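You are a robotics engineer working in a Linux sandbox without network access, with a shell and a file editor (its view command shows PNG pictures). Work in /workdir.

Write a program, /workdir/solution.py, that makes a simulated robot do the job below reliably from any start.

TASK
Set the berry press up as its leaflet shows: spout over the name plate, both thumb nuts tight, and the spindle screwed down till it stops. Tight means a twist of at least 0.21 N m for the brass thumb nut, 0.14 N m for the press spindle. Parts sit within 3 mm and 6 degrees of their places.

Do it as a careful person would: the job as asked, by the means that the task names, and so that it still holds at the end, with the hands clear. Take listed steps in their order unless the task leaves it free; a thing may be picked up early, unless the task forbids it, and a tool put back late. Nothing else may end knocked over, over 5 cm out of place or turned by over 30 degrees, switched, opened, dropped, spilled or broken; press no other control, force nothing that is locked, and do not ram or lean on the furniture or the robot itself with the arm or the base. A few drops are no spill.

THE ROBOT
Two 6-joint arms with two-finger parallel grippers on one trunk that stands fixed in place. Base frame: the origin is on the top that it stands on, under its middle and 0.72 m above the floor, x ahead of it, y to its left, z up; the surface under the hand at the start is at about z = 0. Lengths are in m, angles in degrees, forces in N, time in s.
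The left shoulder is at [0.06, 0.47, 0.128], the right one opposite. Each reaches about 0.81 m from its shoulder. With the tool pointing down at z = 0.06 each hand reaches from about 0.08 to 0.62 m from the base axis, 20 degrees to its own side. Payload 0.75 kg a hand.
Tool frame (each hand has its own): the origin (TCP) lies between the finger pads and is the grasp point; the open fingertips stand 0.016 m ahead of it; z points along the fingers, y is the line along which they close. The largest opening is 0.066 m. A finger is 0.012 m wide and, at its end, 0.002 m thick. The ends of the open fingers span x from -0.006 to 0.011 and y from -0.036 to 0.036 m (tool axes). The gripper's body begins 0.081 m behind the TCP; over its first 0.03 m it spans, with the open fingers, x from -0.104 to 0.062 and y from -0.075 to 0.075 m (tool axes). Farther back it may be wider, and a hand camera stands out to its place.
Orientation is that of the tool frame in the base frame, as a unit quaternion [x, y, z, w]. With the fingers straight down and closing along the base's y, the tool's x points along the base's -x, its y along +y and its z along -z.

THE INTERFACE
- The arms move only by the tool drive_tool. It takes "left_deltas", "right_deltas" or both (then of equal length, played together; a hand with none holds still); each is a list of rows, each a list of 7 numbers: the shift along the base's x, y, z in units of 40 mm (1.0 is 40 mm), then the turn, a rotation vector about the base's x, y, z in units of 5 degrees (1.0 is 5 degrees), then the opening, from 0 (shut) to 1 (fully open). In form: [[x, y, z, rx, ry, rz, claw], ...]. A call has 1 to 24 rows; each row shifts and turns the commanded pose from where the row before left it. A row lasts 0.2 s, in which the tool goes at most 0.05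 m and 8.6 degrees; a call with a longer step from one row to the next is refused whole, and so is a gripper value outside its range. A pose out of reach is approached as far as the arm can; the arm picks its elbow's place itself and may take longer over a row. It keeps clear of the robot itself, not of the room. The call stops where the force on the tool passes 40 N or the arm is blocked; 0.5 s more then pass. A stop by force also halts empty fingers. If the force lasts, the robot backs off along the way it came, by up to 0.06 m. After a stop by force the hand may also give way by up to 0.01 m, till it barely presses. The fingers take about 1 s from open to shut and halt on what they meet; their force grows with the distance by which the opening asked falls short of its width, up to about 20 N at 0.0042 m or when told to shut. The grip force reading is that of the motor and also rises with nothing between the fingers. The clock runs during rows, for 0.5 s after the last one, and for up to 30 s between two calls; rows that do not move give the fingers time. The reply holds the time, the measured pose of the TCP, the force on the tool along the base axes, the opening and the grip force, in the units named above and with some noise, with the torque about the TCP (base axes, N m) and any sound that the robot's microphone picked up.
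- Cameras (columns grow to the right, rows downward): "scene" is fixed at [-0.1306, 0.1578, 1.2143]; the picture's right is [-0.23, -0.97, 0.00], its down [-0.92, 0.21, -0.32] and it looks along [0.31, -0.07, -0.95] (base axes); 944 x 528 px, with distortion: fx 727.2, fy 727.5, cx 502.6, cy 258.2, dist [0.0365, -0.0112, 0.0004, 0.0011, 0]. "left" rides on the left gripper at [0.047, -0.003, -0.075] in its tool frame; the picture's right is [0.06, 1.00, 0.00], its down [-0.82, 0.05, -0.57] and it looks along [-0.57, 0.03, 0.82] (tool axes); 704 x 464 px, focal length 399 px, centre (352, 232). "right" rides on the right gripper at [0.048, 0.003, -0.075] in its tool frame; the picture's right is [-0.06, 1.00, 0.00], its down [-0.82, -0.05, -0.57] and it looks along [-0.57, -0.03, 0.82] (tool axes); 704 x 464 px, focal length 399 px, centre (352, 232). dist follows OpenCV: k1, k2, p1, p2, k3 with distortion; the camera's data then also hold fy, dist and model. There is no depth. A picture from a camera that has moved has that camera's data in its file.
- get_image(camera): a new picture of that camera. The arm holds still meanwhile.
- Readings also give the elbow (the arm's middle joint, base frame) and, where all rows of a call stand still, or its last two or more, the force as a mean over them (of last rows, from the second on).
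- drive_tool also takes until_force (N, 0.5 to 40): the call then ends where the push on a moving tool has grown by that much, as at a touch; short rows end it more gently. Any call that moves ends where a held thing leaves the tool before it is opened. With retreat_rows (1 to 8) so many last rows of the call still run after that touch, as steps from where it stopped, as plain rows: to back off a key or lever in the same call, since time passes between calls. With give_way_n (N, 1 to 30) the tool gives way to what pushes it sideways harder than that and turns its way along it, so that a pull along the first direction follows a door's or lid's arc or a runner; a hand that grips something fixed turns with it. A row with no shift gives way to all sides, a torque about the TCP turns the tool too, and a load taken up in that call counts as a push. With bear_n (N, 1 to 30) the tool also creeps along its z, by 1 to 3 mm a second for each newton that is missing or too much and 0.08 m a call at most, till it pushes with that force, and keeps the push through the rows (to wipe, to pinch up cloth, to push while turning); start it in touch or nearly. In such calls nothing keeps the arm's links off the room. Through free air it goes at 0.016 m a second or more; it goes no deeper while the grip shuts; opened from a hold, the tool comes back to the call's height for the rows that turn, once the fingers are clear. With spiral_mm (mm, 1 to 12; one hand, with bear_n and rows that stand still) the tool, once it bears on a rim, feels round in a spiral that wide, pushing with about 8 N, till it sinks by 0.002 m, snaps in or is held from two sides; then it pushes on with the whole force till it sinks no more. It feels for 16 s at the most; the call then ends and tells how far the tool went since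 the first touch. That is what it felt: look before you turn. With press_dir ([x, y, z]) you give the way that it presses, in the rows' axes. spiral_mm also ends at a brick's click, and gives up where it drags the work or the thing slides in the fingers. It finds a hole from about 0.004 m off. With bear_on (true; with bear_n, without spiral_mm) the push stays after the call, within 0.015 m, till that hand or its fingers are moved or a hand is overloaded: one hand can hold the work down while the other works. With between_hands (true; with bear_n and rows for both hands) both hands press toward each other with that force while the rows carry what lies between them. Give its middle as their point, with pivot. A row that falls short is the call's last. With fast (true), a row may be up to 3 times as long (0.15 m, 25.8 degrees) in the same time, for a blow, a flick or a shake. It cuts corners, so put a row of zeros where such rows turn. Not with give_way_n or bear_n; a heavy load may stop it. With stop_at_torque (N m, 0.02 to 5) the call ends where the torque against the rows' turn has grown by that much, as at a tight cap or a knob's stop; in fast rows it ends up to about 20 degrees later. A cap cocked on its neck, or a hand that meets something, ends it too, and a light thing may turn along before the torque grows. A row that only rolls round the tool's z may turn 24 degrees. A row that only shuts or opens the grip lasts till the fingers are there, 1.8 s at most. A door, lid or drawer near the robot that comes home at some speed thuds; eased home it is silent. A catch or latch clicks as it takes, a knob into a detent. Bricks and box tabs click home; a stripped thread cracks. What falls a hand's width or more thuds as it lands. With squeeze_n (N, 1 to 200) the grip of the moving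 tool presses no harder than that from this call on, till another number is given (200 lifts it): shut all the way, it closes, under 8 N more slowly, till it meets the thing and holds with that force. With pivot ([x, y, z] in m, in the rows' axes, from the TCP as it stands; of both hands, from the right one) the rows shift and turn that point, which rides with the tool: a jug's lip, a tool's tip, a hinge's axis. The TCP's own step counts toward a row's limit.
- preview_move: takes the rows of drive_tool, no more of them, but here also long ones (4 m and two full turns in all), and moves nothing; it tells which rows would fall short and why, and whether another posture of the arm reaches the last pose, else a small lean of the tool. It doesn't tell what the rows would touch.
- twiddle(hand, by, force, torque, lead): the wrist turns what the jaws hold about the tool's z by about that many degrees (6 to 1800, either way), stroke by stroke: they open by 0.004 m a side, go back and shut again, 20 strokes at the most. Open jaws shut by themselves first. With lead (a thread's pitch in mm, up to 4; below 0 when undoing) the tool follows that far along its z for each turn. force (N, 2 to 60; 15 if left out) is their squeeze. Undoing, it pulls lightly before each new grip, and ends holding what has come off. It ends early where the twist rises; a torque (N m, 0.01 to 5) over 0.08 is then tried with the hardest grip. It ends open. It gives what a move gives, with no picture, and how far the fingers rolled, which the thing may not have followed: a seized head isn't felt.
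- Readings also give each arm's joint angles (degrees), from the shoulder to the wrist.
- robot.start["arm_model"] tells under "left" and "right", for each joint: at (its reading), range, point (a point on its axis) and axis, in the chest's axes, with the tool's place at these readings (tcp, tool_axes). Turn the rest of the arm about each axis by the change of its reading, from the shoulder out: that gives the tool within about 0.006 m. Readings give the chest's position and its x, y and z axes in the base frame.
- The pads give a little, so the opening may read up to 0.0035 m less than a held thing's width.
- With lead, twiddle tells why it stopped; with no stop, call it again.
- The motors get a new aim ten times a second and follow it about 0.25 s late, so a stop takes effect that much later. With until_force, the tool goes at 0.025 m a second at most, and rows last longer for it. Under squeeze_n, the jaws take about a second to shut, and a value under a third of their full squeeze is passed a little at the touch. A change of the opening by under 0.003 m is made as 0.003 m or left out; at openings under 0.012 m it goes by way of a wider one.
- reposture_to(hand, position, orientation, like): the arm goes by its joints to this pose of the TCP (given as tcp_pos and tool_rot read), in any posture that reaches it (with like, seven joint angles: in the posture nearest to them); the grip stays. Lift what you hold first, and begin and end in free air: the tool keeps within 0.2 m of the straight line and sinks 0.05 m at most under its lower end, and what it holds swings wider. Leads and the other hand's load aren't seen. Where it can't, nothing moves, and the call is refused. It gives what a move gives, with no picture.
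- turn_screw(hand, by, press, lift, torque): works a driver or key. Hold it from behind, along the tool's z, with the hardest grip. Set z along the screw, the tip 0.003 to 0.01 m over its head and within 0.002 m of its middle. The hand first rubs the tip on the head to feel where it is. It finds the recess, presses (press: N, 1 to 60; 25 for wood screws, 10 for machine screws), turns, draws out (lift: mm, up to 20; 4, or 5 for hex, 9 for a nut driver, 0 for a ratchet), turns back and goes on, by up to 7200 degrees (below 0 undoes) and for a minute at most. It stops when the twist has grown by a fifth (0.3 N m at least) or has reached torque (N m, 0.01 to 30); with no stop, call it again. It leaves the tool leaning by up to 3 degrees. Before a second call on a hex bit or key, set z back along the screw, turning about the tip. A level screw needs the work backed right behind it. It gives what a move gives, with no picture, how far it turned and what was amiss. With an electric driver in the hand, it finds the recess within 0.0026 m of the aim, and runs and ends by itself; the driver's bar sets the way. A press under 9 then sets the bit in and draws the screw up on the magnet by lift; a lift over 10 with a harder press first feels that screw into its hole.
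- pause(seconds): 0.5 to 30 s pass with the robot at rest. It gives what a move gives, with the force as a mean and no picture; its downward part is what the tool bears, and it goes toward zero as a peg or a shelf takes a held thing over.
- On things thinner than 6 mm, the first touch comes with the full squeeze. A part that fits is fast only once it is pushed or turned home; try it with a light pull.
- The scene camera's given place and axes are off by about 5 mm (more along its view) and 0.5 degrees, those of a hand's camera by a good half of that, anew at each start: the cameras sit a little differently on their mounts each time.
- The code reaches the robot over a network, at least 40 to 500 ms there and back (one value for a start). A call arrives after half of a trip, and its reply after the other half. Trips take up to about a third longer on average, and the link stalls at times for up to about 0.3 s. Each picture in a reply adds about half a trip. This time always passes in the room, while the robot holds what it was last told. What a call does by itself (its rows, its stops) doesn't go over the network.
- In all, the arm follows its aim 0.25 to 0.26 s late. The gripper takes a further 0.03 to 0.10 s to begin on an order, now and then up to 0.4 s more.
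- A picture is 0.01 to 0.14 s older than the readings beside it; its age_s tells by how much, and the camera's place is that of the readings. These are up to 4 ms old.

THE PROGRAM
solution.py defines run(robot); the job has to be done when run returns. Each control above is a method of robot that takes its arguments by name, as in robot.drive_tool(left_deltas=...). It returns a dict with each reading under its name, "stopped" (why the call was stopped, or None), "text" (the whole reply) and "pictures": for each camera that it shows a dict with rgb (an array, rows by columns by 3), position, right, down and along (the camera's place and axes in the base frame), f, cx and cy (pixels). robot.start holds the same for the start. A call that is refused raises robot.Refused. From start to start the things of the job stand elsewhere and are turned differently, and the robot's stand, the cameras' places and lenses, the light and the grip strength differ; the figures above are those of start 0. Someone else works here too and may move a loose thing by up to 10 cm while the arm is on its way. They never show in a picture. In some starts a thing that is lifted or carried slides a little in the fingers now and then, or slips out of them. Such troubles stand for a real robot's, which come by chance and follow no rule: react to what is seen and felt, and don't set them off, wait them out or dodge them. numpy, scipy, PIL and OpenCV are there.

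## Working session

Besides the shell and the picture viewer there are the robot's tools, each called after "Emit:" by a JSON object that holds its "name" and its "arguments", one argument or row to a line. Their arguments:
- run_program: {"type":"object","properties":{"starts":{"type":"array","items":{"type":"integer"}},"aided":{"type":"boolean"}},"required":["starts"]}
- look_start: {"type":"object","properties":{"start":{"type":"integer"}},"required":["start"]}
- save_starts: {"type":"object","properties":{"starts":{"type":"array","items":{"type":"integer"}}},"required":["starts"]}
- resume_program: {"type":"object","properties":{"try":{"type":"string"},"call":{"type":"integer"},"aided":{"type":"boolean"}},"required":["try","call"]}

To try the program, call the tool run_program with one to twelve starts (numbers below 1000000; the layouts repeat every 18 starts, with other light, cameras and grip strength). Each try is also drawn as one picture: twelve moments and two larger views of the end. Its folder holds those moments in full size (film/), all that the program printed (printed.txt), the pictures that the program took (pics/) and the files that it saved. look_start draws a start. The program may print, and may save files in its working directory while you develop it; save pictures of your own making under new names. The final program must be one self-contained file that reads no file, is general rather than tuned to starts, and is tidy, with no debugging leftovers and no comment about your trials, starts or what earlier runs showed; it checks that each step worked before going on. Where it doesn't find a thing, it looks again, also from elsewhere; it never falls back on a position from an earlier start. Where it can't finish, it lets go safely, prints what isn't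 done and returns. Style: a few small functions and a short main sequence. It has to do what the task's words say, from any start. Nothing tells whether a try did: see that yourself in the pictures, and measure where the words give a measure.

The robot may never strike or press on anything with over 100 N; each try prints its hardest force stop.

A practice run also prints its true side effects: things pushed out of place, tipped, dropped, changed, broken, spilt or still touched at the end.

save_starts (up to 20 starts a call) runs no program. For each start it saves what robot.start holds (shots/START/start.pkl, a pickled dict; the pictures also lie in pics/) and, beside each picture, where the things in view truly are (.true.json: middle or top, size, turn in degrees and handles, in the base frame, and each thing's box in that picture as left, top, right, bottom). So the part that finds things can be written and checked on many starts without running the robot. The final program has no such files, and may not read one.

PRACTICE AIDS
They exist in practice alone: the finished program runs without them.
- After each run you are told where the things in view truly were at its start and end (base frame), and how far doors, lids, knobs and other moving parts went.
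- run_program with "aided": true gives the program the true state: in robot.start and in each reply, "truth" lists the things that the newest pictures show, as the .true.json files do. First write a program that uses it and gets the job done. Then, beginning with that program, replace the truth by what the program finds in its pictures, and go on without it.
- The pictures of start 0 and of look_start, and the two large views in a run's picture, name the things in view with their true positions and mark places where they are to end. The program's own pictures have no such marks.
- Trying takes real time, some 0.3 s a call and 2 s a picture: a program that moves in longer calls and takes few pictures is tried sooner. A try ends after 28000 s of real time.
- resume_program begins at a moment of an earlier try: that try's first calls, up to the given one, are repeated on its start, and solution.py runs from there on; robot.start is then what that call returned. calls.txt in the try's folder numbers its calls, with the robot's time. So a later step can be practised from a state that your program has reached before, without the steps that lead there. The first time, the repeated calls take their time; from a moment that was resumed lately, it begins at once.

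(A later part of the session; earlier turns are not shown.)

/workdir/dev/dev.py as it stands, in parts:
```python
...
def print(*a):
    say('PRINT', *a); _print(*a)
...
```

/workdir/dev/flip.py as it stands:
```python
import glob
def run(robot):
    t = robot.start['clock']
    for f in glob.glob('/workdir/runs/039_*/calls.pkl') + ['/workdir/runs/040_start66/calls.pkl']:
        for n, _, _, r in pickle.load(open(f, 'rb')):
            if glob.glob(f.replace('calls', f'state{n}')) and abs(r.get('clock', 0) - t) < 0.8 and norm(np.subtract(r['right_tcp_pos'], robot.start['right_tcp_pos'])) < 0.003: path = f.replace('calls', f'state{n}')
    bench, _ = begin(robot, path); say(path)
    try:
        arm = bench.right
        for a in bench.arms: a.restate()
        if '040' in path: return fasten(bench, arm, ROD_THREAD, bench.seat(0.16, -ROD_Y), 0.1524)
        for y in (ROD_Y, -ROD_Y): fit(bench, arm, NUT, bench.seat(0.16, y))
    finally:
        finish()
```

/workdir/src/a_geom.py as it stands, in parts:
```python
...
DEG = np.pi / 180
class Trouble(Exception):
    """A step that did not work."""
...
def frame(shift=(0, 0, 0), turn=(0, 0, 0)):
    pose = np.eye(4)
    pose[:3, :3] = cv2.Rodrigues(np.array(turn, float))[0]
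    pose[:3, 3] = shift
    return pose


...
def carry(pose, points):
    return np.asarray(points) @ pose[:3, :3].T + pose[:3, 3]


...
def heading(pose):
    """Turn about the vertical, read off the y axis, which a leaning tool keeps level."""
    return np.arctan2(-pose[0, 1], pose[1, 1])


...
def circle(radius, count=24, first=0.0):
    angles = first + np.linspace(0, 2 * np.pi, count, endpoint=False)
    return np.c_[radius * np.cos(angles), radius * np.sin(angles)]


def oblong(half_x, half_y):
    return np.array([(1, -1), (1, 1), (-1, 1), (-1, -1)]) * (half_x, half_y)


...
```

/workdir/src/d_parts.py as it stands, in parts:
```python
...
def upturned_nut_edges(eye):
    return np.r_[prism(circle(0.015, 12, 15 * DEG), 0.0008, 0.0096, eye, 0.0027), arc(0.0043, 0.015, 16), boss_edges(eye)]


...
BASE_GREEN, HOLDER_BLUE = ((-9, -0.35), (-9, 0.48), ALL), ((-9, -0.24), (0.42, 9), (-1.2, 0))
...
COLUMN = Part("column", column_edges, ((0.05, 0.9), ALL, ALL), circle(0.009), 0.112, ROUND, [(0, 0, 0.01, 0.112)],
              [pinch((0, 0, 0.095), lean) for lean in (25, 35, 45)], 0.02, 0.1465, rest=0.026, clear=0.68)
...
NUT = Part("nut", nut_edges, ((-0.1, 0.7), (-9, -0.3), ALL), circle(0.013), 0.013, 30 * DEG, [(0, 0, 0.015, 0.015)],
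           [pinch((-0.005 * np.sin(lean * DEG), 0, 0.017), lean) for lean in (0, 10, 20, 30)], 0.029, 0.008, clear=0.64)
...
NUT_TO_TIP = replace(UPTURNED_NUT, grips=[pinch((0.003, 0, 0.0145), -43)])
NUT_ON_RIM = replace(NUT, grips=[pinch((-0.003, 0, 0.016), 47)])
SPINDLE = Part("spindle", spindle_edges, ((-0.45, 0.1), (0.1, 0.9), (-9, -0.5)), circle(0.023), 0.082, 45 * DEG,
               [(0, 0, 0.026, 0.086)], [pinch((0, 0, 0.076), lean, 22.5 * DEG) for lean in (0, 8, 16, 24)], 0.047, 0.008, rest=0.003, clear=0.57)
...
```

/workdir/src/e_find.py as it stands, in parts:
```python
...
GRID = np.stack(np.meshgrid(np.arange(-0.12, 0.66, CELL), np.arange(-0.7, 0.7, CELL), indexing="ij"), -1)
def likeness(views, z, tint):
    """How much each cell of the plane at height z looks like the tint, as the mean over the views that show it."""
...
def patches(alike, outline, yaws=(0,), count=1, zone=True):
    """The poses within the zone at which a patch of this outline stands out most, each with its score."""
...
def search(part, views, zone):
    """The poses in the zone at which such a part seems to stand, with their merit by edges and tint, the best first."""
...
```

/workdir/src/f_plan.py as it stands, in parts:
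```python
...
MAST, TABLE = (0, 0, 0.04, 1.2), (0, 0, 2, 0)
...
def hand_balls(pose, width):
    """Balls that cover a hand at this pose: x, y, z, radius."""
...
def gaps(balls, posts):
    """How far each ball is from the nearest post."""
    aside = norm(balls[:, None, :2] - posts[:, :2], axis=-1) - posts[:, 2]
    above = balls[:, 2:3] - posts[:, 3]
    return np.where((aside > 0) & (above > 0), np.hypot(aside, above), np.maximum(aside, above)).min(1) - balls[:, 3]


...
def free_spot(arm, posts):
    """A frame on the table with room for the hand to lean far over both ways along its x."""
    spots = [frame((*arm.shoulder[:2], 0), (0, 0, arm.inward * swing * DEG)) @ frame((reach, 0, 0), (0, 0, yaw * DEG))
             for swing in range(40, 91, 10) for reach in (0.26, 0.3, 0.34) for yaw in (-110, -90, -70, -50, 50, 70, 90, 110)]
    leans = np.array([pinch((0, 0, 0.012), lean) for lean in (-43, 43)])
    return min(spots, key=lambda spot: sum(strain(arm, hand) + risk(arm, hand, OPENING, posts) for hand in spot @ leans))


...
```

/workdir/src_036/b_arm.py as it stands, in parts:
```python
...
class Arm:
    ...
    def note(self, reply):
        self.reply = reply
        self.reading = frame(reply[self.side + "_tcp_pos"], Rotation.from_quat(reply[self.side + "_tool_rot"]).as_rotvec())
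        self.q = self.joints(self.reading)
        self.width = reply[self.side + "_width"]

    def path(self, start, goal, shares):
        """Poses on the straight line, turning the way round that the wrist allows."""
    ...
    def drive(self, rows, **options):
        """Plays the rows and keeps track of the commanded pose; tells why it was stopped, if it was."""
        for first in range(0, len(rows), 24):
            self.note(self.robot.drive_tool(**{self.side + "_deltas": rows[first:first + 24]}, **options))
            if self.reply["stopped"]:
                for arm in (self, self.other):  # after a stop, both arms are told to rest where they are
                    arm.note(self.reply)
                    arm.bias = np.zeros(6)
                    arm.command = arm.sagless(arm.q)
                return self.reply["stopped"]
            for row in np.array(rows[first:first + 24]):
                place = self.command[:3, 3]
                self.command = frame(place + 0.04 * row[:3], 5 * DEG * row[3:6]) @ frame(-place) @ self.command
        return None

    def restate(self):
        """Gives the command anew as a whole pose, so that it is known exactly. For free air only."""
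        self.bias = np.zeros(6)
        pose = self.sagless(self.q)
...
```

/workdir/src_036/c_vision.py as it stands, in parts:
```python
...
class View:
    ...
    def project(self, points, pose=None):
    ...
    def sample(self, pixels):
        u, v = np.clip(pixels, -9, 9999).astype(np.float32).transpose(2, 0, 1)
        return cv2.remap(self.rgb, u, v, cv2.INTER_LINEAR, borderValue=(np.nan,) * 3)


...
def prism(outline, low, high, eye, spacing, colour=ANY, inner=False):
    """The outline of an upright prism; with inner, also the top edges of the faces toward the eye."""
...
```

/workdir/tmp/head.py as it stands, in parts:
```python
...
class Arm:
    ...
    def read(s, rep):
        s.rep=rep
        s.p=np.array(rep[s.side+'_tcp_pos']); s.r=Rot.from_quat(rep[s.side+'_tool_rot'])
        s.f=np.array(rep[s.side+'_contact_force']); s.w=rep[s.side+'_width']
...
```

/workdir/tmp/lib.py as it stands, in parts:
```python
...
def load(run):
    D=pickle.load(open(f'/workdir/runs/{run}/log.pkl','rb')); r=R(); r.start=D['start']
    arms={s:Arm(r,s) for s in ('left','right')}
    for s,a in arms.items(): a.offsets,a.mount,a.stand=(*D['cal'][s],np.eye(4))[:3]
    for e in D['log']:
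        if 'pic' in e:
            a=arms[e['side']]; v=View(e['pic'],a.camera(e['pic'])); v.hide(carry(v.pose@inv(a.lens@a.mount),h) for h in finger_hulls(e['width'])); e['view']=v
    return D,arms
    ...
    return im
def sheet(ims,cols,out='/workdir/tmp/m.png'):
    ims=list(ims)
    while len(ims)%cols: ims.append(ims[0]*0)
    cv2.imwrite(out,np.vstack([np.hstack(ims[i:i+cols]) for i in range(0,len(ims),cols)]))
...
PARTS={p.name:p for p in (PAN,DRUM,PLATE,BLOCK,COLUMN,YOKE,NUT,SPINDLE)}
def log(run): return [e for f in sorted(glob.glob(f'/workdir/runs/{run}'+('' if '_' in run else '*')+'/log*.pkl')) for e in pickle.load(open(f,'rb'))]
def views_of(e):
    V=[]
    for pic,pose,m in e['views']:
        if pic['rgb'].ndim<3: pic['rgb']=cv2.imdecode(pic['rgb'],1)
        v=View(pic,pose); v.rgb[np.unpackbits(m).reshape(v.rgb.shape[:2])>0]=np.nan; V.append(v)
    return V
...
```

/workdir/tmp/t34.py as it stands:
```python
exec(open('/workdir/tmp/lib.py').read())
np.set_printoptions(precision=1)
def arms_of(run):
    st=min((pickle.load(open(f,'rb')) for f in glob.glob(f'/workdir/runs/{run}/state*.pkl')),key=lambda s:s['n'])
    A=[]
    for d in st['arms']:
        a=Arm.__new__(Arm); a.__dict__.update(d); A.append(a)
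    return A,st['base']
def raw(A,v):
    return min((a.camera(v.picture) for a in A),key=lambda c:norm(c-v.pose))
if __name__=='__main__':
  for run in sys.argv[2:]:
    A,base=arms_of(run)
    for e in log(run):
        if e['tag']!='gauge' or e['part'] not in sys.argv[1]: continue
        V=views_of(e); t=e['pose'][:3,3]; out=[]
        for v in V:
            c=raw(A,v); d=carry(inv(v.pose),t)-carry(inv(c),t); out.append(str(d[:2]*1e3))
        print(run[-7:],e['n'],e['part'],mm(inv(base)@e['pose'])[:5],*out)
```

Emit:
{"name": "resume_program", "arguments": {
  "try": "039_start1",
  "call": 319,
  "aided": true
}}

```text
start 1: the program crashed; ended at 1242 s after 361 calls; force stops 0; side effects: none; picture: runs/052_start1/film.png
truly, at the start (base frame, m): juice pan middle [0.144, 0.212, 0.013], turned -98.0 degrees; slatted press drum middle [0.252, 0.371, 0.038], turned -83.0 degrees; pressing plate middle [0.357, 0.347, 0.018], turned -117.0 degrees; pressure block middle [0.385, 0.245, 0.02], turned -47.0 degrees; red yoke middle [0.182, -0.282, 0.012], turned -66.0 degrees; oak column middle [0.406, -0.228, 0.082], turned -91.0 degrees; oak column middle [0.404, -0.288, 0.082], turned -91.0 degrees; press spindle middle [0.403, -0.373, 0.047], turned -91.0 degrees; brass thumb nut middle [0.393, -0.126, 0.008], turned -78.0 degrees; brass thumb nut middle [0.309, -0.164, 0.008], turned -92.0 degrees; spindle holder middle [0.404, -0.303, 0.023], turned -91.0 degrees; carousel leaflet middle [0.586, -0.371, 0.133], turned 97.0 degrees
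truly, at the end (base frame, m): juice pan middle [0.144, 0.212, 0.013], turned -98.0 degrees; slatted press drum middle [0.232, 0.474, 0.038], turned -93.0 degrees; pressing plate middle [0.358, 0.349, 0.018], turned -119.0 degrees; pressure block middle [0.385, 0.261, 0.021], turned -84.0 degrees; red yoke middle [0.182, -0.282, 0.012], turned -66.0 degrees; oak column middle [0.405, -0.236, 0.082], turned -92.0 degrees; oak column middle [0.403, -0.296, 0.082], turned -91.0 degrees; press spindle middle [0.4, -0.38, 0.047], turned -93.0 degrees; brass thumb nut middle [0.256, 0.101, 0.169], turned 40.0 degrees; brass thumb nut middle [0.062, -0.131, 0.008], turned -54.0 degrees; spindle holder middle [0.402, -0.311, 0.023], turned -92.0 degrees
Trying again: the right arm was stopped: stopped in row 8 (right hand): the held thing left the tool; the commanded pose is now the measured one.
Trying again: the right arm was stopped: stopped in row 15 (right hand): the arm was blocked; the commanded pose is now the measured one.
Trying again: the right arm was stopped: stopped in row 14 (right hand): the arm was blocked (hand on something outside); the commanded pose is now the measured one.
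Trying again: the right arm was stopped: stopped in row 15 (right hand): the arm was blocked; the commanded pose is now the measured one.
Trying again: the right arm was stopped: stopped in row 14 (right hand): the arm was blocked (hand on something outside); the commanded pose is now the measured one.
Trying again: the right arm was stopped: stopped in row 14 (right hand): the arm was blocked (hand on something outside); the commanded pose is now the measured one.
Traceback (most recent call last):
  File "solution.py", line 1379, in run
    for y in (ROD_Y, -ROD_Y): fit(bench, arm, NUT, bench.seat(0.16, y))
                              ~~~^^^^^^^^^^^^^^^^^^^^^^^^^^^^^^^^^^^^^^
  File "solution.py", line 1308, in g
    r = f(*a, **k); show(r, *a, **k); return r
  File "solution.py", line 1177, in fit
    raise Trouble(f"the {part.name} could not be set")
<run_path>.Trouble: the nut could not be set
```

Emit:
{"name": "resume_program", "arguments": {
  "try": "040_start66",
  "call": 721,
  "aided": true
}}

```text
start 66: the program ran to its end; ended at 1429 s after 229 calls; force stops 0; side effects: none; picture: runs/053_start66/film.png
truly, at the start (base frame, m): juice pan middle [0.107, 0.227, 0.013], turned -105.0 degrees; slatted press drum middle [0.234, 0.434, 0.038], turned -72.0 degrees; pressing plate middle [0.372, 0.339, 0.018], turned -87.0 degrees; pressure block middle [0.37, 0.22, 0.02], turned -45.0 degrees; red yoke middle [0.121, -0.177, 0.012], turned -94.0 degrees; oak column middle [0.366, -0.192, 0.082], turned -86.0 degrees; oak column middle [0.37, -0.252, 0.082], turned -86.0 degrees; press spindle middle [0.377, -0.337, 0.047], turned -86.0 degrees; brass thumb nut middle [0.296, -0.234, 0.008], turned -72.0 degrees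; brass thumb nut middle [0.28, -0.178, 0.008], turned -72.0 degrees; spindle holder middle [0.371, -0.267, 0.023], turned -86.0 degrees
truly, at the end (base frame, m): juice pan middle [0.238, 0.009, 0.037], turned -89.0 degrees; slatted press drum middle [0.253, 0.011, 0.066], turned -134.0 degrees; pressing plate middle [0.252, 0.011, 0.096], turned -87.0 degrees; pressure block middle [0.252, 0.011, 0.11], turned 2.0 degrees; red yoke middle [0.252, 0.01, 0.148], turned -88.0 degrees; oak column middle [0.25, 0.099, 0.08], turned -20.0 degrees; oak column middle [0.254, -0.077, 0.08], turned -53.0 degrees; press spindle middle [0.376, -0.337, 0.047], turned -85.0 degrees; brass thumb nut middle [0.255, -0.078, 0.162], turned 177.0 degrees; brass thumb nut middle [0.25, 0.098, 0.162], turned -95.0 degrees; spindle holder middle [0.371, -0.267, 0.023], turned -85.0 degrees
```

```bash
cd /workdir && for r in runs/05[123]_*; do echo == $r; grep -E "plan|pre-grasp|PRINT|STOP|SOUND|RIM|PLACED|SCREWED|TURNED" $r/dev.txt | sed 's/regrip.*\] [0-9.]*\[/[/' | cut -c1-150; done
```

```text
== runs/051_start20
[327 518s] plan nut 0.09 tilt 0 yaws 56 -10
[330 522s] pre-grasp [-0.6 -0.2 -3.1  0.4  0.  -0.6] 0.87
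[355 556s] plan nut 0.53 tilt 43 yaws -70 -70
[358 561s] pre-grasp [ 0.1 -1.5 -4.2 -0.   0.2  0.6] 0.85
[386 604s] RIM [ 170.3 -194.5   13.  -104.1   37.9  104.1]
[386 604s] plan nut 2.08 tilt 47 yaws 140 49
[389 610s] pre-grasp [ 0.2  3.2 -3.8 -0.1 -0.7 -0.3] 0.73
[438 680s] PLACED nut [ -0.6  88.4 160.5   0.1  -0.4  60.3] [([0.283, 0.06, 0.169], -9.0, 0)]
[451 702s] plan nut 0.41 tilt 0 yaws 63 49
[454 705s] pre-grasp [-0.5  0.2 -0.2  0.   0.1 -0.3] 0.87
[500 769s] PLACED nut [ -0.5 -89.1 159.8  -0.7   1.4  61. ] [([0.253, -0.113, 0.169], -84.0, 0), ([0.283, 0.06, 0.169], -9.0, 0)]
== runs/052_start1
[334 632s] plan nut 1.11 tilt 30 yaws -61 67
[338 642s] pre-grasp [ 0.5 -1.   1.3 -0.  -0.1 -0.4] 0.76
[385 726s] PLACED nut [ -0.2  88.6 159.8  -0.3   0.6  50.4] [([0.256, 0.101, 0.169], 40.0, 0)]
[398 750s] plan nut 1.65 tilt 0 yaws 27 50
[401 756s] pre-grasp [ 1.5  0.9 -3.1 -0.2 -0.5  1.5] 0.84
[414 780s] STOP drive_tool stopped in row 8 (right hand): the held thing left the tool; the commanded pose is now the measured one
[414 780s] SOUND ['heard: thud']
[414 780s] PRINT Trying again: the right arm was stopped: stopped in row 8 (right hand): the held thing left the tool; the commanded pose is now the m
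[436 819s] plan nut 0.05 tilt 0 yaws 54 50
[439 826s] pre-grasp [-1.6 -1.  -2.1 -0.1 -0.8  0.4] 0.9
[461 859s] plan nut 0.22 tilt 43 yaws -160 -160
[465 869s] STOP drive_tool stopped in row 15 (right hand): the arm was blocked; the commanded pose is now the measured one
[465 869s] PRINT Trying again: the right arm was stopped: stopped in row 15 (right hand): the arm was blocked; the commanded pose is now the measured 
[489 914s] plan nut 0.05 tilt 0 yaws 51 50
[492 920s] pre-grasp [-1.  -0.3 -2.6 -0.2 -0.7  0.3] 0.9
[515 954s] plan nut 0.22 tilt 43 yaws -160 -160
[519 964s] STOP drive_tool stopped in row 14 (right hand): the arm was blocked (hand on something outside); the commanded pose is now the
[519 964s] PRINT Trying again: the right arm was stopped: stopped in row 14 (right hand): the arm was blocked (hand on something outside); the command
[540 1003s] plan nut 0.05 tilt 0 yaws 52 50
[543 1009s] pre-grasp [-0.6 -0.2 -2.8 -0.1 -0.8 -0. ] 0.89
[565 1042s] plan nut 0.22 tilt 43 yaws -160 -160
[569 1052s] STOP drive_tool stopped in row 15 (right hand): the arm was blocked; the commanded pose is now the measured one
[569 1052s] PRINT Trying again: the right arm was stopped: stopped in row 15 (right hand): the arm was blocked; the commanded pose is now the measured
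[591 1091s] plan nut 0.06 tilt 0 yaws 51 50
[594 1097s] pre-grasp [-1.4 -0.8 -2.5 -0.2 -0.7  0.2] 0.89
[616 1130s] plan nut 0.22 tilt 43 yaws -160 -160
[620 1140s] STOP drive_tool stopped in row 14 (right hand): the arm was blocked (hand on something outside); the commanded pose is now the
[620 1140s] PRINT Trying again: the right arm was stopped: stopped in row 14 (right hand): the arm was blocked (hand on something outside); the comman
[644 1184s] plan nut 0.05 tilt 0 yaws 52 50
[647 1190s] pre-grasp [-0.6 -0.3 -2.8 -0.  -0.8  0.1] 0.9
[669 1223s] plan nut 0.22 tilt 43 yaws -160 -160
[673 1233s] STOP drive_tool stopped in row 14 (right hand): the arm was blocked (hand on something outside); the commanded pose is now the
[673 1233s] PRINT Trying again: the right arm was stopped: stopped in row 14 (right hand): the arm was blocked (hand on something outside); the comman
== runs/053_start66
[736 1082s] plan nut 0.05 tilt 0 yaws 9 90
[739 1087s] pre-grasp [ 0.6  0.2 -4.4 -0.2  0.1  1. ] 0.75
[764 1119s] plan nut 0.15 tilt 43 yaws 150 150
[767 1124s] pre-grasp [-2.4 -0.1 -0.5 -0.1  0.4  0.9] 0.8
[793 1161s] RIM [  49.8 -210.1   13.     0.    90.     0. ]
[793 1161s] plan nut 1.73 tilt 47 yaws 0 92
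[796 1167s] pre-grasp [ 0.6  4.6  0.1 -0.2 -0.6  0.8] 0.72
[873 1267s] PLACED nut [ -0.1 -87.8 159.3  -0.3  -0.5  89. ] [([0.255, -0.078, 0.169], 166.0, 0), ([0.25, 0.098, 0.162], -95.0, 0)]
[878 1278s] pre-grasp [-0.4 -0.4 -0.   0.   0.   0. ] 0.83
[917 1377s] STOP drive_tool stopped in row 24 (right hand): the torque grew by the amount asked; the commanded pose is now the measured on
```

```bash
cd /workdir; grep -l "was blocked" runs/*/dev.txt | tr '\n' ' '; cat > tmp/t56.py <<'E'
__name__='x'
exec(open('/workdir/tmp/t34.py').read())
out=[]
for f in sorted(glob.glob('/workdir/runs/'+sys.argv[1]+'/calls.pkl')):
    run=f.split('/')[-2]
    if run[:3] in ('030','031','034','037'): continue
    try: A,B=arms_of(run)
    except Exception as e: continue
    last={}; best={}
    for n,name,kw,r in pickle.load(open(f,'rb')):
        if name!='drive_tool': continue
        s=[k.split('_')[0] for k in kw if 'deltas' in k][0]; a=A[s=='right']; a.note(r); p=a.pose
        if s in last and len(kw[s+'_deltas'])>3:
            G=[gaps(hand_balls(x,a.width),np.array([MAST])).min() for x in a.path(last[s],p,np.linspace(0,1,9))]
            if min(G)<best.get(s,(9,))[0]: best[s]=(min(G),run,n,s[0],int(np.argmin(G)),(last[s][:3,3]*1e3).round(),round(heading(last[s])/DEG),(p[:3,3]*1e3).round(),round(heading(p)/DEG),bool(r['stopped']))
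        last[s]=p
    out+=best.values()
for o in sorted(out,key=lambda o:o[0])[:22]: print('%.0f'%(o[0]*1e3),*o[1:])
E
python3 tmp/t56.py '0[345]*' | cut -c1-200
```

```text
runs/052_start1/dev.txt -64 040_start63 400 l 8 [124. 334. 331.] -65 [ 75. -35. 297.] -40 False
-62 035_start27 399 l 8 [124. 335. 331.] -65 [ 76. -33. 294.] -40 False
-57 036_start33 791 l 1 [ 30.  -3. 265.] -40 [212.  64. 267.] -105 False
-50 038_start0 887 l 8 [124. 334. 329.] -65 [ 81.   8. 276.] -40 False
-50 033_start22 1021 l 0 [ 83.  20. 266.] -40 [264.  86. 265.] -105 False
-48 040_start58 768 l 0 [ 84.  21. 277.] -40 [266.  88. 271.] -104 False
-47 040_start57 747 l 0 [ 85.  20. 276.] -40 [265.  85. 270.] -105 False
-47 035_start40 815 l 0 [ 85.  21. 266.] -40 [266.  85. 268.] -105 False
-47 036_start29 672 l 8 [123. 335. 329.] -65 [ 93. -27. 304.] -40 False
-47 036_start34 708 l 0 [ 91. -28. 261.] -40 [255.  33. 265.] -105 False
-45 032_start3 745 l 0 [ 86.  23. 275.] -40 [269.  88. 272.] -102 False
-36 032_start8 801 l 0 [ 95.   7. 278.] -40 [280.  75. 270.] -102 False
-36 048_start3 445 l 8 [124. 333. 330.] -65 [ 97.  13. 298.] -40 False
-34 036_start42 831 l 0 [ 94.  35. 275.] -40 [291. 104. 279.] -105 False
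-33 036_start33 654 r 8 [ 124. -334.  332.] 65 [ 72. -49. 266.] 40 False
-33 040_start62 811 l 8 [124. 334. 332.] -65 [ 99.   7. 264.] -40 False
-31 052_start1 567 r 8 [  57. -129.   71.] 106 [  57. -129.   71.] 106 False
-30 036_start28 793 l 8 [280.  99. 274.] -105 [ 98.  35. 274.] -40 False
-30 040_start60 806 l 8 [289.  90. 316.] -105 [102.  24. 299.] -40 False
-26 036_start43 853 l 8 [124. 336. 334.] -64 [100.  39. 275.] -40 False
-26 040_start57 698 r 0 [107. -12. 254.] 40 [269. -68. 255.] 104 False
-25 032_start3 687 r 8 [ 123. -333.  334.] 65 [108. -13. 255.] 40 False
```

View /workdir/runs/052_start1/film.png

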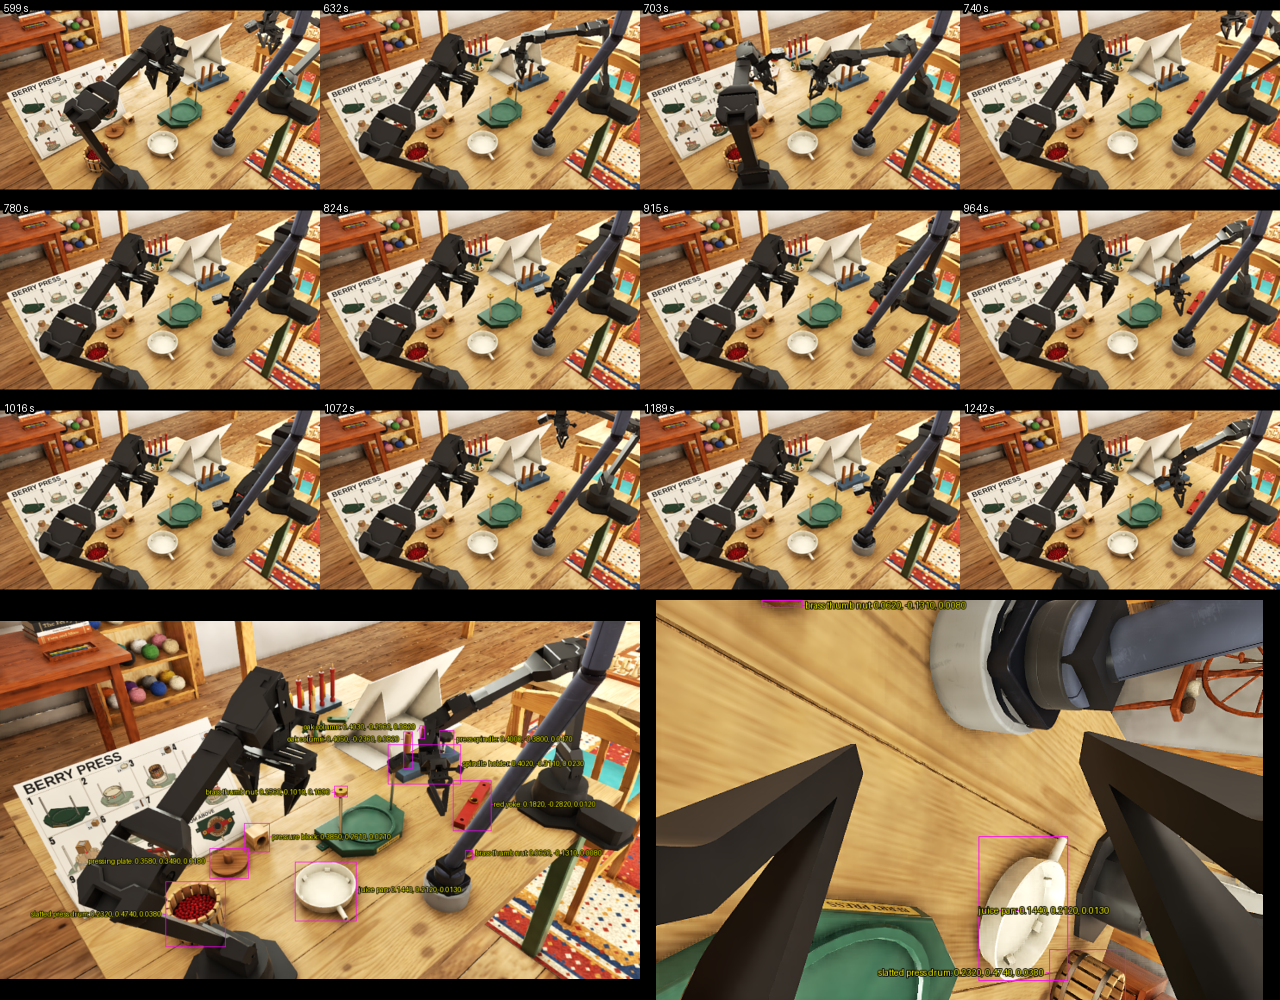

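```bash
cd /workdir && python3 - <<'E'
import pickle,numpy as np
C=pickle.load(open('runs/052_start1/calls.pkl','rb'))
for n,name,kw,r in C:
    if 563<=n<=570 and name=='drive_tool':
        R=np.array(kw['right_deltas']); t=r['text']
        print(n,len(R),(R[:,:3].sum(0)*40).round(),(R[:,3:6].sum(0)*5).round(),r['right_joint angles'],r['right_tcp_pos'],r['right_contact_force'],[l[:150] for l in t.splitlines() if 'reach' in l])
E
```

```text
563 2 [-0. -0. 12.] [-0. -0.  0.] [90.0, 6.7, 0.0, 117.8, -1.7, 55.7, 41.2] [0.0647, -0.1292, 0.0493] [0.1, -0.1, -2.9] []
564 2 [ 1. -1. 20.] [ 0. -0.  0.] [90.0, 4.7, 0.0, 116.1, -1.8, 59.4, 41.1] [0.0654, -0.1291, 0.0684] [-0.1, -0.4, -2.7] []
565 3 [0. 0. 0.] [0. 0. 0.] [90.0, 4.5, 0.0, 116.1, -1.9, 59.5, 41.0] [0.0656, -0.1289, 0.07] [-0.8, 1.4, -1.6] []
566 24 [-7. -5. -0.] [-28.  -6. 103.] [92.7, 14.0, 0.0, 104.5, -5.4, 77.5, -11.3] [0.0626, -0.13, 0.0701] [0.5, -3.6, -0.4] ["right hand out of reach, approached as far as the arm can: row 16 (row 16: the arm would meet the robot's body; short by 0.0 m and 5.0 degrees)"]
567 13 [-5. -0.  0.] [ -1. -14.  46.] [92.7, 14.0, 0.0, 104.5, -5.4, 77.5, -11.3] [0.0626, -0.13, 0.0701] [0.0, -3.6, 0.2] ["right hand out of reach, approached as far as the arm can: row 1 (row 1: the arm would meet the robot's body; short by 0.001 m and 5.0 degrees)"]
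568 24 [-128.  -12.   10.] [-27. -47.  88.] [92.7, 14.0, 0.0, 104.5, -5.4, 77.5, -11.3] [0.0626, -0.13, 0.0701] [0.4, -4.4, -0.6] ["right hand out of reach, approached as far as the arm can: row 1 (row 1: the arm would meet the robot's body; short by 0.006 m and 1.0 degrees)"]
569 24 [73. 39. 18.] [  3.  24. -47.] [58.4, 14.7, 0.0, 117.3, 54.8, 64.5, -22.2] [0.1183, -0.0936, 0.0674] [0.2, 0.0, 0.6] []
570 3 [0. 0. 0.] [0. 0. 0.] [58.4, 14.7, 0.0, 117.5, 56.2, 64.3, -22.8] [0.1176, -0.0909, 0.0689] [1.0, 1.6, 0.8] []
```

```bash
cd /workdir && python3 - <<'E'
def sub(f,a,b):
    s=open(f).read(); assert s.count(a)==1,(f,a); open(f,'w').write(s.replace(a,b))
sub('src/d_parts.py','prism(circle(0.015, 12, 15 * DEG), 0.0008, 0.0096','prism(circle(0.0146, 12, 15 * DEG), 0.0008, 0.0096')
sub('src/f_plan.py','''    return min(spots, key=lambda spot: sum(''','''    return min((spot for spot in spots if norm(spot[:2, 3] - MAST[:2]) > 0.2),
               key=lambda spot: sum(''')
sub('src/b_arm.py','''@ frame(-place) @ self.command
        return None
''','''@ frame(-place) @ self.command
            if "out of reach" in self.reply["text"] and abs(self.play).max() > 10 * DEG:
                self.restate()
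                raise Trouble(f"the {self.side} arm fell short of its way")
        return None
''')
E
./build.sh dev/dev.py dev/flip.py; cat tmp/t48.py
```

```text
built 1385
exec(open('/workdir/tmp/lib.py').read())
import warnings,collections; warnings.simplefilter('ignore'); np.set_printoptions(precision=2)
D=pickle.load(open('/workdir/tmp/surveys.pkl','rb')); out=[]
for e in D:
    if e['part'] not in sys.argv[1]: continue
    part=PARTS[e['part']]; V=views_of(e); sh=(.06,.47*np.sign(e['pose'][1,3]))
    d=norm(GRID[:,:,None]-[sh,e['base'][:2,3],MAST[:2]],axis=-1); table=(d>(.11,.085,.09)).all(-1)&(d[...,0]<.66)&(abs(GRID[...,1])<.62)
    F=search(part,V,table); ok=[norm((q-e['pose'])[:2,3])<.01 for q,_,_ in F]
    good=[(s,c) for (q,s,c),o in zip(F,ok) if o] or [(0,0)]; bad=[(s,c) for (q,s,c),o in zip(F,ok) if not o] or [(0,0)]
    out.append((*good[0],*bad[0]))
    if not ok or not ok[0] or '54' in e['run']: print(e['run'],e['n'],np.array(out[-1]))
X=np.array(out); print(len(X),'good min',X[:,:2].min(0),'bad max',X[:,2:].max(0),'margin',np.sort((X[:,:2]-X[:,2:])@(.5,1))[:4])
```

Emit:
{"name": "resume_program", "arguments": {
  "try": "039_start1",
  "call": 319,
  "aided": true
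}}

```text
start 1: the program ran to its end; ended at 990 s after 219 calls; force stops 0; side effects: none; picture: runs/054_start1/film.png
truly, at the start (base frame, m): juice pan middle [0.144, 0.212, 0.013], turned -98.0 degrees; slatted press drum middle [0.252, 0.371, 0.038], turned -83.0 degrees; pressing plate middle [0.357, 0.347, 0.018], turned -117.0 degrees; pressure block middle [0.385, 0.245, 0.02], turned -47.0 degrees; red yoke middle [0.182, -0.282, 0.012], turned -66.0 degrees; oak column middle [0.406, -0.228, 0.082], turned -91.0 degrees; oak column middle [0.404, -0.288, 0.082], turned -91.0 degrees; press spindle middle [0.403, -0.373, 0.047], turned -91.0 degrees; brass thumb nut middle [0.393, -0.126, 0.008], turned -78.0 degrees; brass thumb nut middle [0.309, -0.164, 0.008], turned -92.0 degrees; spindle holder middle [0.404, -0.303, 0.023], turned -91.0 degrees; carousel leaflet middle [0.586, -0.371, 0.133], turned 97.0 degrees
truly, at the end (base frame, m): juice pan middle [0.144, 0.212, 0.013], turned -98.0 degrees; slatted press drum middle [0.232, 0.474, 0.038], turned -93.0 degrees; pressing plate middle [0.358, 0.349, 0.018], turned -119.0 degrees; pressure block middle [0.385, 0.261, 0.021], turned -84.0 degrees; red yoke middle [0.182, -0.282, 0.012], turned -66.0 degrees; oak column middle [0.403, -0.235, 0.082], turned -91.0 degrees; oak column middle [0.402, -0.295, 0.082], turned -90.0 degrees; press spindle middle [0.4, -0.38, 0.047], turned -93.0 degrees; brass thumb nut middle [0.256, 0.101, 0.169], turned 40.0 degrees; brass thumb nut middle [0.277, -0.073, 0.169], turned 50.0 degrees; spindle holder middle [0.401, -0.31, 0.023], turned -91.0 degrees
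Trying again: the right arm was stopped: stopped in row 1 (right hand): the held thing left the tool; the commanded pose is now the measured one.
```

```bash
cd /workdir && r=$(ls -d runs/05*_start1 | tail -1); echo == $r; grep -E "plan|pre-grasp|PRINT|STOP|SOUND|RIM|PLACED|SCREWED|TURNED" $r/dev.txt | cut -c1-150
```

```text
== runs/054_start1
[334 631s] plan nut 1.13 tilt 30 yaws -62 67
[338 642s] pre-grasp [ 0.6 -0.8  1.1 -0.1 -0.1  1. ] 0.76
[386 726s] PLACED nut [ -0.2  88.5 160.   -0.4   0.7  50.3] [([0.256, 0.101, 0.169], 40.0, 0)]
[399 750s] plan nut 1.6 tilt 0 yaws 27 80
[402 755s] pre-grasp [-0.   0.8  0.1 -0.3 -0.6  1.7] 0.87
[412 770s] STOP drive_tool stopped in row 1 (right hand): the held thing left the tool; the commanded pose is now the measured one
[412 770s] PRINT Trying again: the right arm was stopped: stopped in row 1 (right hand): the held thing left the tool; the commanded pose is now the m
[433 807s] plan nut 1.21 tilt 0 yaws 23 80
[436 812s] pre-grasp [-1.   0.5  0.2 -0.4 -0.5  6.4] 0.86
[461 852s] plan nut 0.12 tilt 43 yaws 170 170
[464 859s] pre-grasp [-0.1 -3.2  2.1 -0.1  0.4  3.1] 0.89
[490 905s] RIM [  50.5 -213.3   13.   -15.7   89.    15.7]
[490 905s] plan nut 1.68 tilt 47 yaws 20 37
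[493 912s] pre-grasp [ 1.2  2.5  0.8  0.2 -0.  -3.1] 0.68
[538 990s] PLACED nut [  0.4 -88.  159.7  -0.9  -0.5  28.6] [([0.256, 0.101, 0.169], 40.0, 0), ([0.277, -0.073, 0.169], 50.0, 0)]
```

```bash
cd /workdir && sed -i 's/NUT_ON_RIM = replace(NUT, grips=\[pinch((-0.003, 0, 0.016), 47)\])/NUT_ON_RIM = replace(NUT, grips=[pinch((-0.003, 0, 0.016), 47)], clear=0.55)/' src/d_parts.py && nproc && cat > tmp/t48.py <<'E'
exec(open('/workdir/tmp/lib.py').read())
import warnings,collections; warnings.simplefilter('ignore'); np.set_printoptions(precision=2); cv2.setNumThreads(1)
D=pickle.load(open('/workdir/tmp/surveys.pkl','rb')); out=[]
for e in D:
    if e['part']!=sys.argv[1]: continue
    part=PARTS[e['part']]; V=views_of(e); sh=(.06,.47*np.sign(e['pose'][1,3]))
    d=norm(GRID[:,:,None]-[sh,e['base'][:2,3],MAST[:2]],axis=-1); table=(d>(.11,.085,.09)).all(-1)&(d[...,0]<.66)&(abs(GRID[...,1])<.62)&(GRID[...,0]>-.06)
    if part in (COLUMN,SPINDLE):
        holder,_=patches(likeness(V,0.026,HOLDER_BLUE),oblong(0.035,0.11),np.arange(0,180,4)*DEG,1,table)[0]
        table=(abs((GRID-holder[:2,3])@holder[:2,:2])<(0.015,0.1)).all(-1)
    F=search(part,V,table); ok=[norm((q-e['pose'])[:2,3])<.01 for q,_ in F]
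    good=[m for (q,m),o in zip(F,ok) if o] or [0]; bad=[m for (q,m),o in zip(F,ok) if not o and not (part in (COLUMN,NUT) and m>.8)] or [0]
    out.append((good[0],bad[0]))
    if good[0]<part.clear+.05 or bad[0]>good[0]-.05: print(part.name,e['run'],e['n'],np.array(out[-1]))
X=np.array(out); print(part.name,part.clear,len(X),'good',np.sort(X[:,0])[:4],'bad',np.sort(X[:,1])[-4:],'margin',np.sort(X[:,0]-X[:,1])[:4])
E
for p in pan drum plate block column yoke nut spindle; do echo $p; done | OMP_NUM_THREADS=1 OPENBLAS_NUM_THREADS=1 timeout 570 xargs -P 3 -n 1 python3 tmp/t48.py
```

```text
2
drum 040_start61 130 [0.43 0.  ]
drum 0.5 32 good [0.43 0.58 0.86 0.87] bad [0. 0. 0. 0.] margin [0.43 0.58 0.86 0.87]
plate 040_start58 187 [0.   0.57]
plate 0.5 33 good [0.   0.74 0.78 0.8 ] bad [0.65 0.65 0.66 0.66] margin [-0.57  0.16  0.22  0.24]
block 0.58 31 good [0.77 0.79 0.83 0.83] bad [0.56 0.56 0.56 0.64] margin [0.21 0.29 0.29 0.31]
pan 0.65 32 good [0.94 0.94 0.94 0.95] bad [0.5  0.53 0.55 0.6 ] margin [0.36 0.4  0.45 0.46]
column 040_start68 459 [0.71 0.53]
column 0.68 63 good [0.71 0.78 0.79 0.81] bad [0.74 0.75 0.76 0.8 ] margin [0.09 0.14 0.15 0.16]
yoke 0.6 31 good [1.02 1.04 1.04 1.05] bad [0.53 0.54 0.54 0.55] margin [0.53 0.54 0.54 0.55]
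spindle 0.57 30 good [0.84 0.85 0.86 0.86] bad [0.26 0.26 0.27 0.31] margin [0.64 0.64 0.69 0.7 ]
nut 0.64 65 good [0.91 0.93 0.95 0.97] bad [0.7  0.72 0.72 0.73] margin [0.31 0.32 0.34 0.34]
```

```bash
cd /workdir && grep -E "survey|PRINT|close" runs/040_start61/dev.txt | sed -n 1,8p | cut -c1-200; grep -E "survey|PRINT|close" runs/040_start58/dev.txt | sed -n 1,10p | cut -c1-200; cat tmp/lib.py; cat > tmp/t57.py <<'E'
exec(open('/workdir/tmp/lib.py').read())
import warnings; warnings.simplefilter('ignore'); np.set_printoptions(precision=2)
D=pickle.load(open('/workdir/tmp/surveys.pkl','rb')); ims=[]
for e in D:
    if (e['run'],e['n'],e['part']) not in (('040_start61',130,'drum'),('040_start58',187,'plate')): continue
    part=PARTS[e['part']]; V=views_of(e); print(e['pose'][:3,3])
    A=likeness(V,part.face_z,part.tint); print([(p[:2,3],round(float(s),2)) for p,s in patches(A,part.face,(0,),6)])
    for v in V:
        print(np.log(np.nanmedian(v.sample(v.project(carry(e['pose'],np.c_[circle(.03),np.full(24,part.face_z)])[None]))[0],axis=0)))
        ims.append(cv2.resize(v.picture['rgb'][::-1,::-1,::-1].copy(),(352,232)))
cv2.imwrite('/workdir/tmp/m.png',np.vstack([np.hstack(ims[:4]),np.hstack(ims[4:8])]))
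E
python3 tmp/t57.py
```

```text
[48 90s] survey pan:(132 166 0.71 0.97) drum:(279 397 0.90 0.83) plate:(377 372 0.71 0.85) block:(349 167 0.83 0.95),(-103 44 0.52 0.71),(-103 -118 0.46 0.71)
[51 101s] close [ 0.5  0.5 -2.7 -0.1 -0.1 -0.1] 0.91
[110 192s] survey drum:(278 397 0.90 0.83) plate:(376 372 0.70 0.85) block:(348 167 0.83 0.96),(-103 44 0.52 0.71),(-103 -117 0.47 0.71)
[113 199s] close [-5.   7.   0.5 -0.   0.  -2. ] 0.37
[113 199s] PRINT Trying again: the drum is no longer where it was seen.
[130 221s] survey drum:(215 327 0.46 0.53) plate:(378 371 0.84 0.93) block:(348 168 0.87 0.91),(444 307 0.43 0.62),(440 608 0.44 0.59)
[133 228s] close [-4.5  1.6 -1.8 -0.1 -0.   6.2] 0.81
[206 340s] survey plate:(378 372 0.83 0.91) block:(349 167 0.83 0.96),(324 -40 0.56 0.72),(-103 44 0.55 0.70)
[48 94s] survey pan:(154 196 0.74 0.94) drum:(304 401 0.91 0.77) plate:(431 289 0.79 0.88) block:(331 161 0.65 0.93),(-121 41 0.51 0.72),(-123 0 0.68 0.61)
[51 105s] close [ 0.2 -0.9 -2.1  0.   0.   0.5] 0.88
[109 200s] survey drum:(305 401 0.91 0.78) plate:(431 289 0.80 0.86) block:(331 161 0.70 0.92),(-120 43 0.52 0.69),(-123 -1 0.65 0.60)
[112 206s] close [-0.1  0.2 -0.6 -0.1 -0.1  0.6] 0.77
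[187 326s] survey plate:(431 289 0.59 0.88) block:(331 161 0.66 0.89),(-123 4 0.70 0.63),(-120 43 0.53 0.68)
[190 334s] close [ 0.6  0.4 -0.3 -0.  -0.1 -0. ] 0.77
[252 431s] survey block:(331 161 0.64 0.87),(-122 2 0.71 0.61),(-123 41 0.53 0.68)
[255 439s] close [ 0.4 -1.3 -2.5 -0.  -0.   0.4] 0.9
[318 537s] survey column:(294 -278 0.61 0.91),(282 -337 0.56 0.92) yoke:(125 -150 0.81 0.95) nut:(176 -289 0.93 0.93),(291 -193 0.87 0.94),(128 -144 0.51 0.78) spindle:(267 -420 0.49 0.88)
[321 545s] close [ 1.3  1.1 -2.  -0.1 -0.   0. ] 0.88
import sys,pickle,time; sys.path.insert(0,'/workdir')
import glob; exec("".join(open(f).read() for f in sorted(glob.glob("/workdir/src/*.py"))))
np.set_printoptions(precision=4, suppress=True, linewidth=200)
class R: pass
def load(run):
    D=pickle.load(open(f'/workdir/runs/{run}/log.pkl','rb')); r=R(); r.start=D['start']
    arms={s:Arm(r,s) for s in ('left','right')}
    for s,a in arms.items(): a.offsets,a.mount,a.stand=(*D['cal'][s],np.eye(4))[:3]
    for e in D['log']:
        if 'pic' in e:
            a=arms[e['side']]; v=View(e['pic'],a.camera(e['pic'])); v.hide(carry(v.pose@inv(a.lens@a.mount),h) for h in finger_hulls(e['width'])); e['view']=v
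    return D,arms
def crop(v,centre,half,size=400,pts=None,more=None,gamma=1):
    u=v.project(np.array(centre,float)); d=norm(np.array(centre)-v.pose[:3,3]); h=half/d*v.picture['f']; k=size/(2*h)
    sg=-1 if v.picture['rgb'].shape[1]==704 else 1
    M=np.array([[sg*k,0,size/2-sg*k*u[0]],[0,sg*k,size/2-sg*k*u[1]]])
    im=cv2.warpAffine(np.ascontiguousarray(v.picture['rgb'][...,::-1]),M,(size,size),flags=cv2.INTER_CUBIC)
    if gamma!=1: im=(255*(im/255.)**gamma).astype(np.uint8)
    if pts is not None:
        for q in v.project(pts): cv2.circle(im,tuple((16*(M@np.r_[q,1])).round().astype(int)),16,(255,0,255),-1,shift=4)
    if more is not None:
        for q in more: cv2.circle(im,tuple((16*(M@np.r_[q,1])).round().astype(int)),16,(255,255,0),-1,shift=4)
    return im
def sheet(ims,cols,out='/workdir/tmp/m.png'):
    ims=list(ims)
    while len(ims)%cols: ims.append(ims[0]*0)
    cv2.imwrite(out,np.vstack([np.hstack(ims[i:i+cols]) for i in range(0,len(ims),cols)]))
def label(im,t):
    cv2.putText(im,t,(3,14),0,.45,(255,0,0),1,cv2.LINE_AA); return im
PARTS={p.name:p for p in (PAN,DRUM,PLATE,BLOCK,COLUMN,YOKE,NUT,SPINDLE)}
def log(run): return [e for f in sorted(glob.glob(f'/workdir/runs/{run}'+('' if '_' in run else '*')+'/log*.pkl')) for e in pickle.load(open(f,'rb'))]
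def views_of(e):
    V=[]
    for pic,pose,m in e['views']:
        if pic['rgb'].ndim<3: pic['rgb']=cv2.imdecode(pic['rgb'],1)
        v=View(pic,pose); v.rgb[np.unpackbits(m).reshape(v.rgb.shape[:2])>0]=np.nan; V.append(v)
    return V
def mm(pose):
    t=twist(pose); return np.r_[t[:3]*1e3,t[3:]/DEG].round(1)
def shown(e,half=.1,size=460,mid=None):
    ims=[]; part=PARTS[e['part']]
    for v in views_of(e):
        P=carry(e['pose'],part.edges(carry(inv(e['pose']),v.pose[:3,3]))[:,:3]); more=None
        if 'base' in e: more=v.project(carry(e['base'],base_edges(carry(inv(e['base']),v.pose[:3,3]))[:,:3]))
        c=carry(e['pose'],(0,0,part.face_z/2 if mid is None else mid))
        w=View(dict(v.picture,rgb=np.where(np.isnan(v.rgb),v.picture['rgb']*.6+[60,0,0],v.picture['rgb']).astype(np.uint8)),v.pose)
        ims.append(label(crop(w,c,half,size,P,more),f"{e['tag']} {e['n']}"))
    return ims
[ 0.43  0.29 -0.  ]
[(array([0.42, 0.29]), 0.48), (array([0.43, 0.65]), 0.47), (array([0.54, 0.63]), 0.41), (array([ 0.3 , -0.15]), 0.36), (array([0.34, 0.66]), 0.32), (array([ 0.26, -0.03]), 0.32)]
[nan nan nan]
[nan nan nan]
[-0.12 -0.44 -0.58]
[nan nan nan]
[ 0.21  0.33 -0.  ]
[(array([0.22, 0.32]), 0.46), (array([0.57, 0.38]), 0.11), (array([0.47, 0.46]), 0.08), (array([ 0.08, -0.12]), 0.08), (array([ 0.09, -0.04]), 0.07), (array([ 0.15, -0.02]), 0.07)]
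[nan nan nan]
[nan nan nan]
[-0.55 -2.16 -1.64]
[-0.72 -2.41 -1.97]
```

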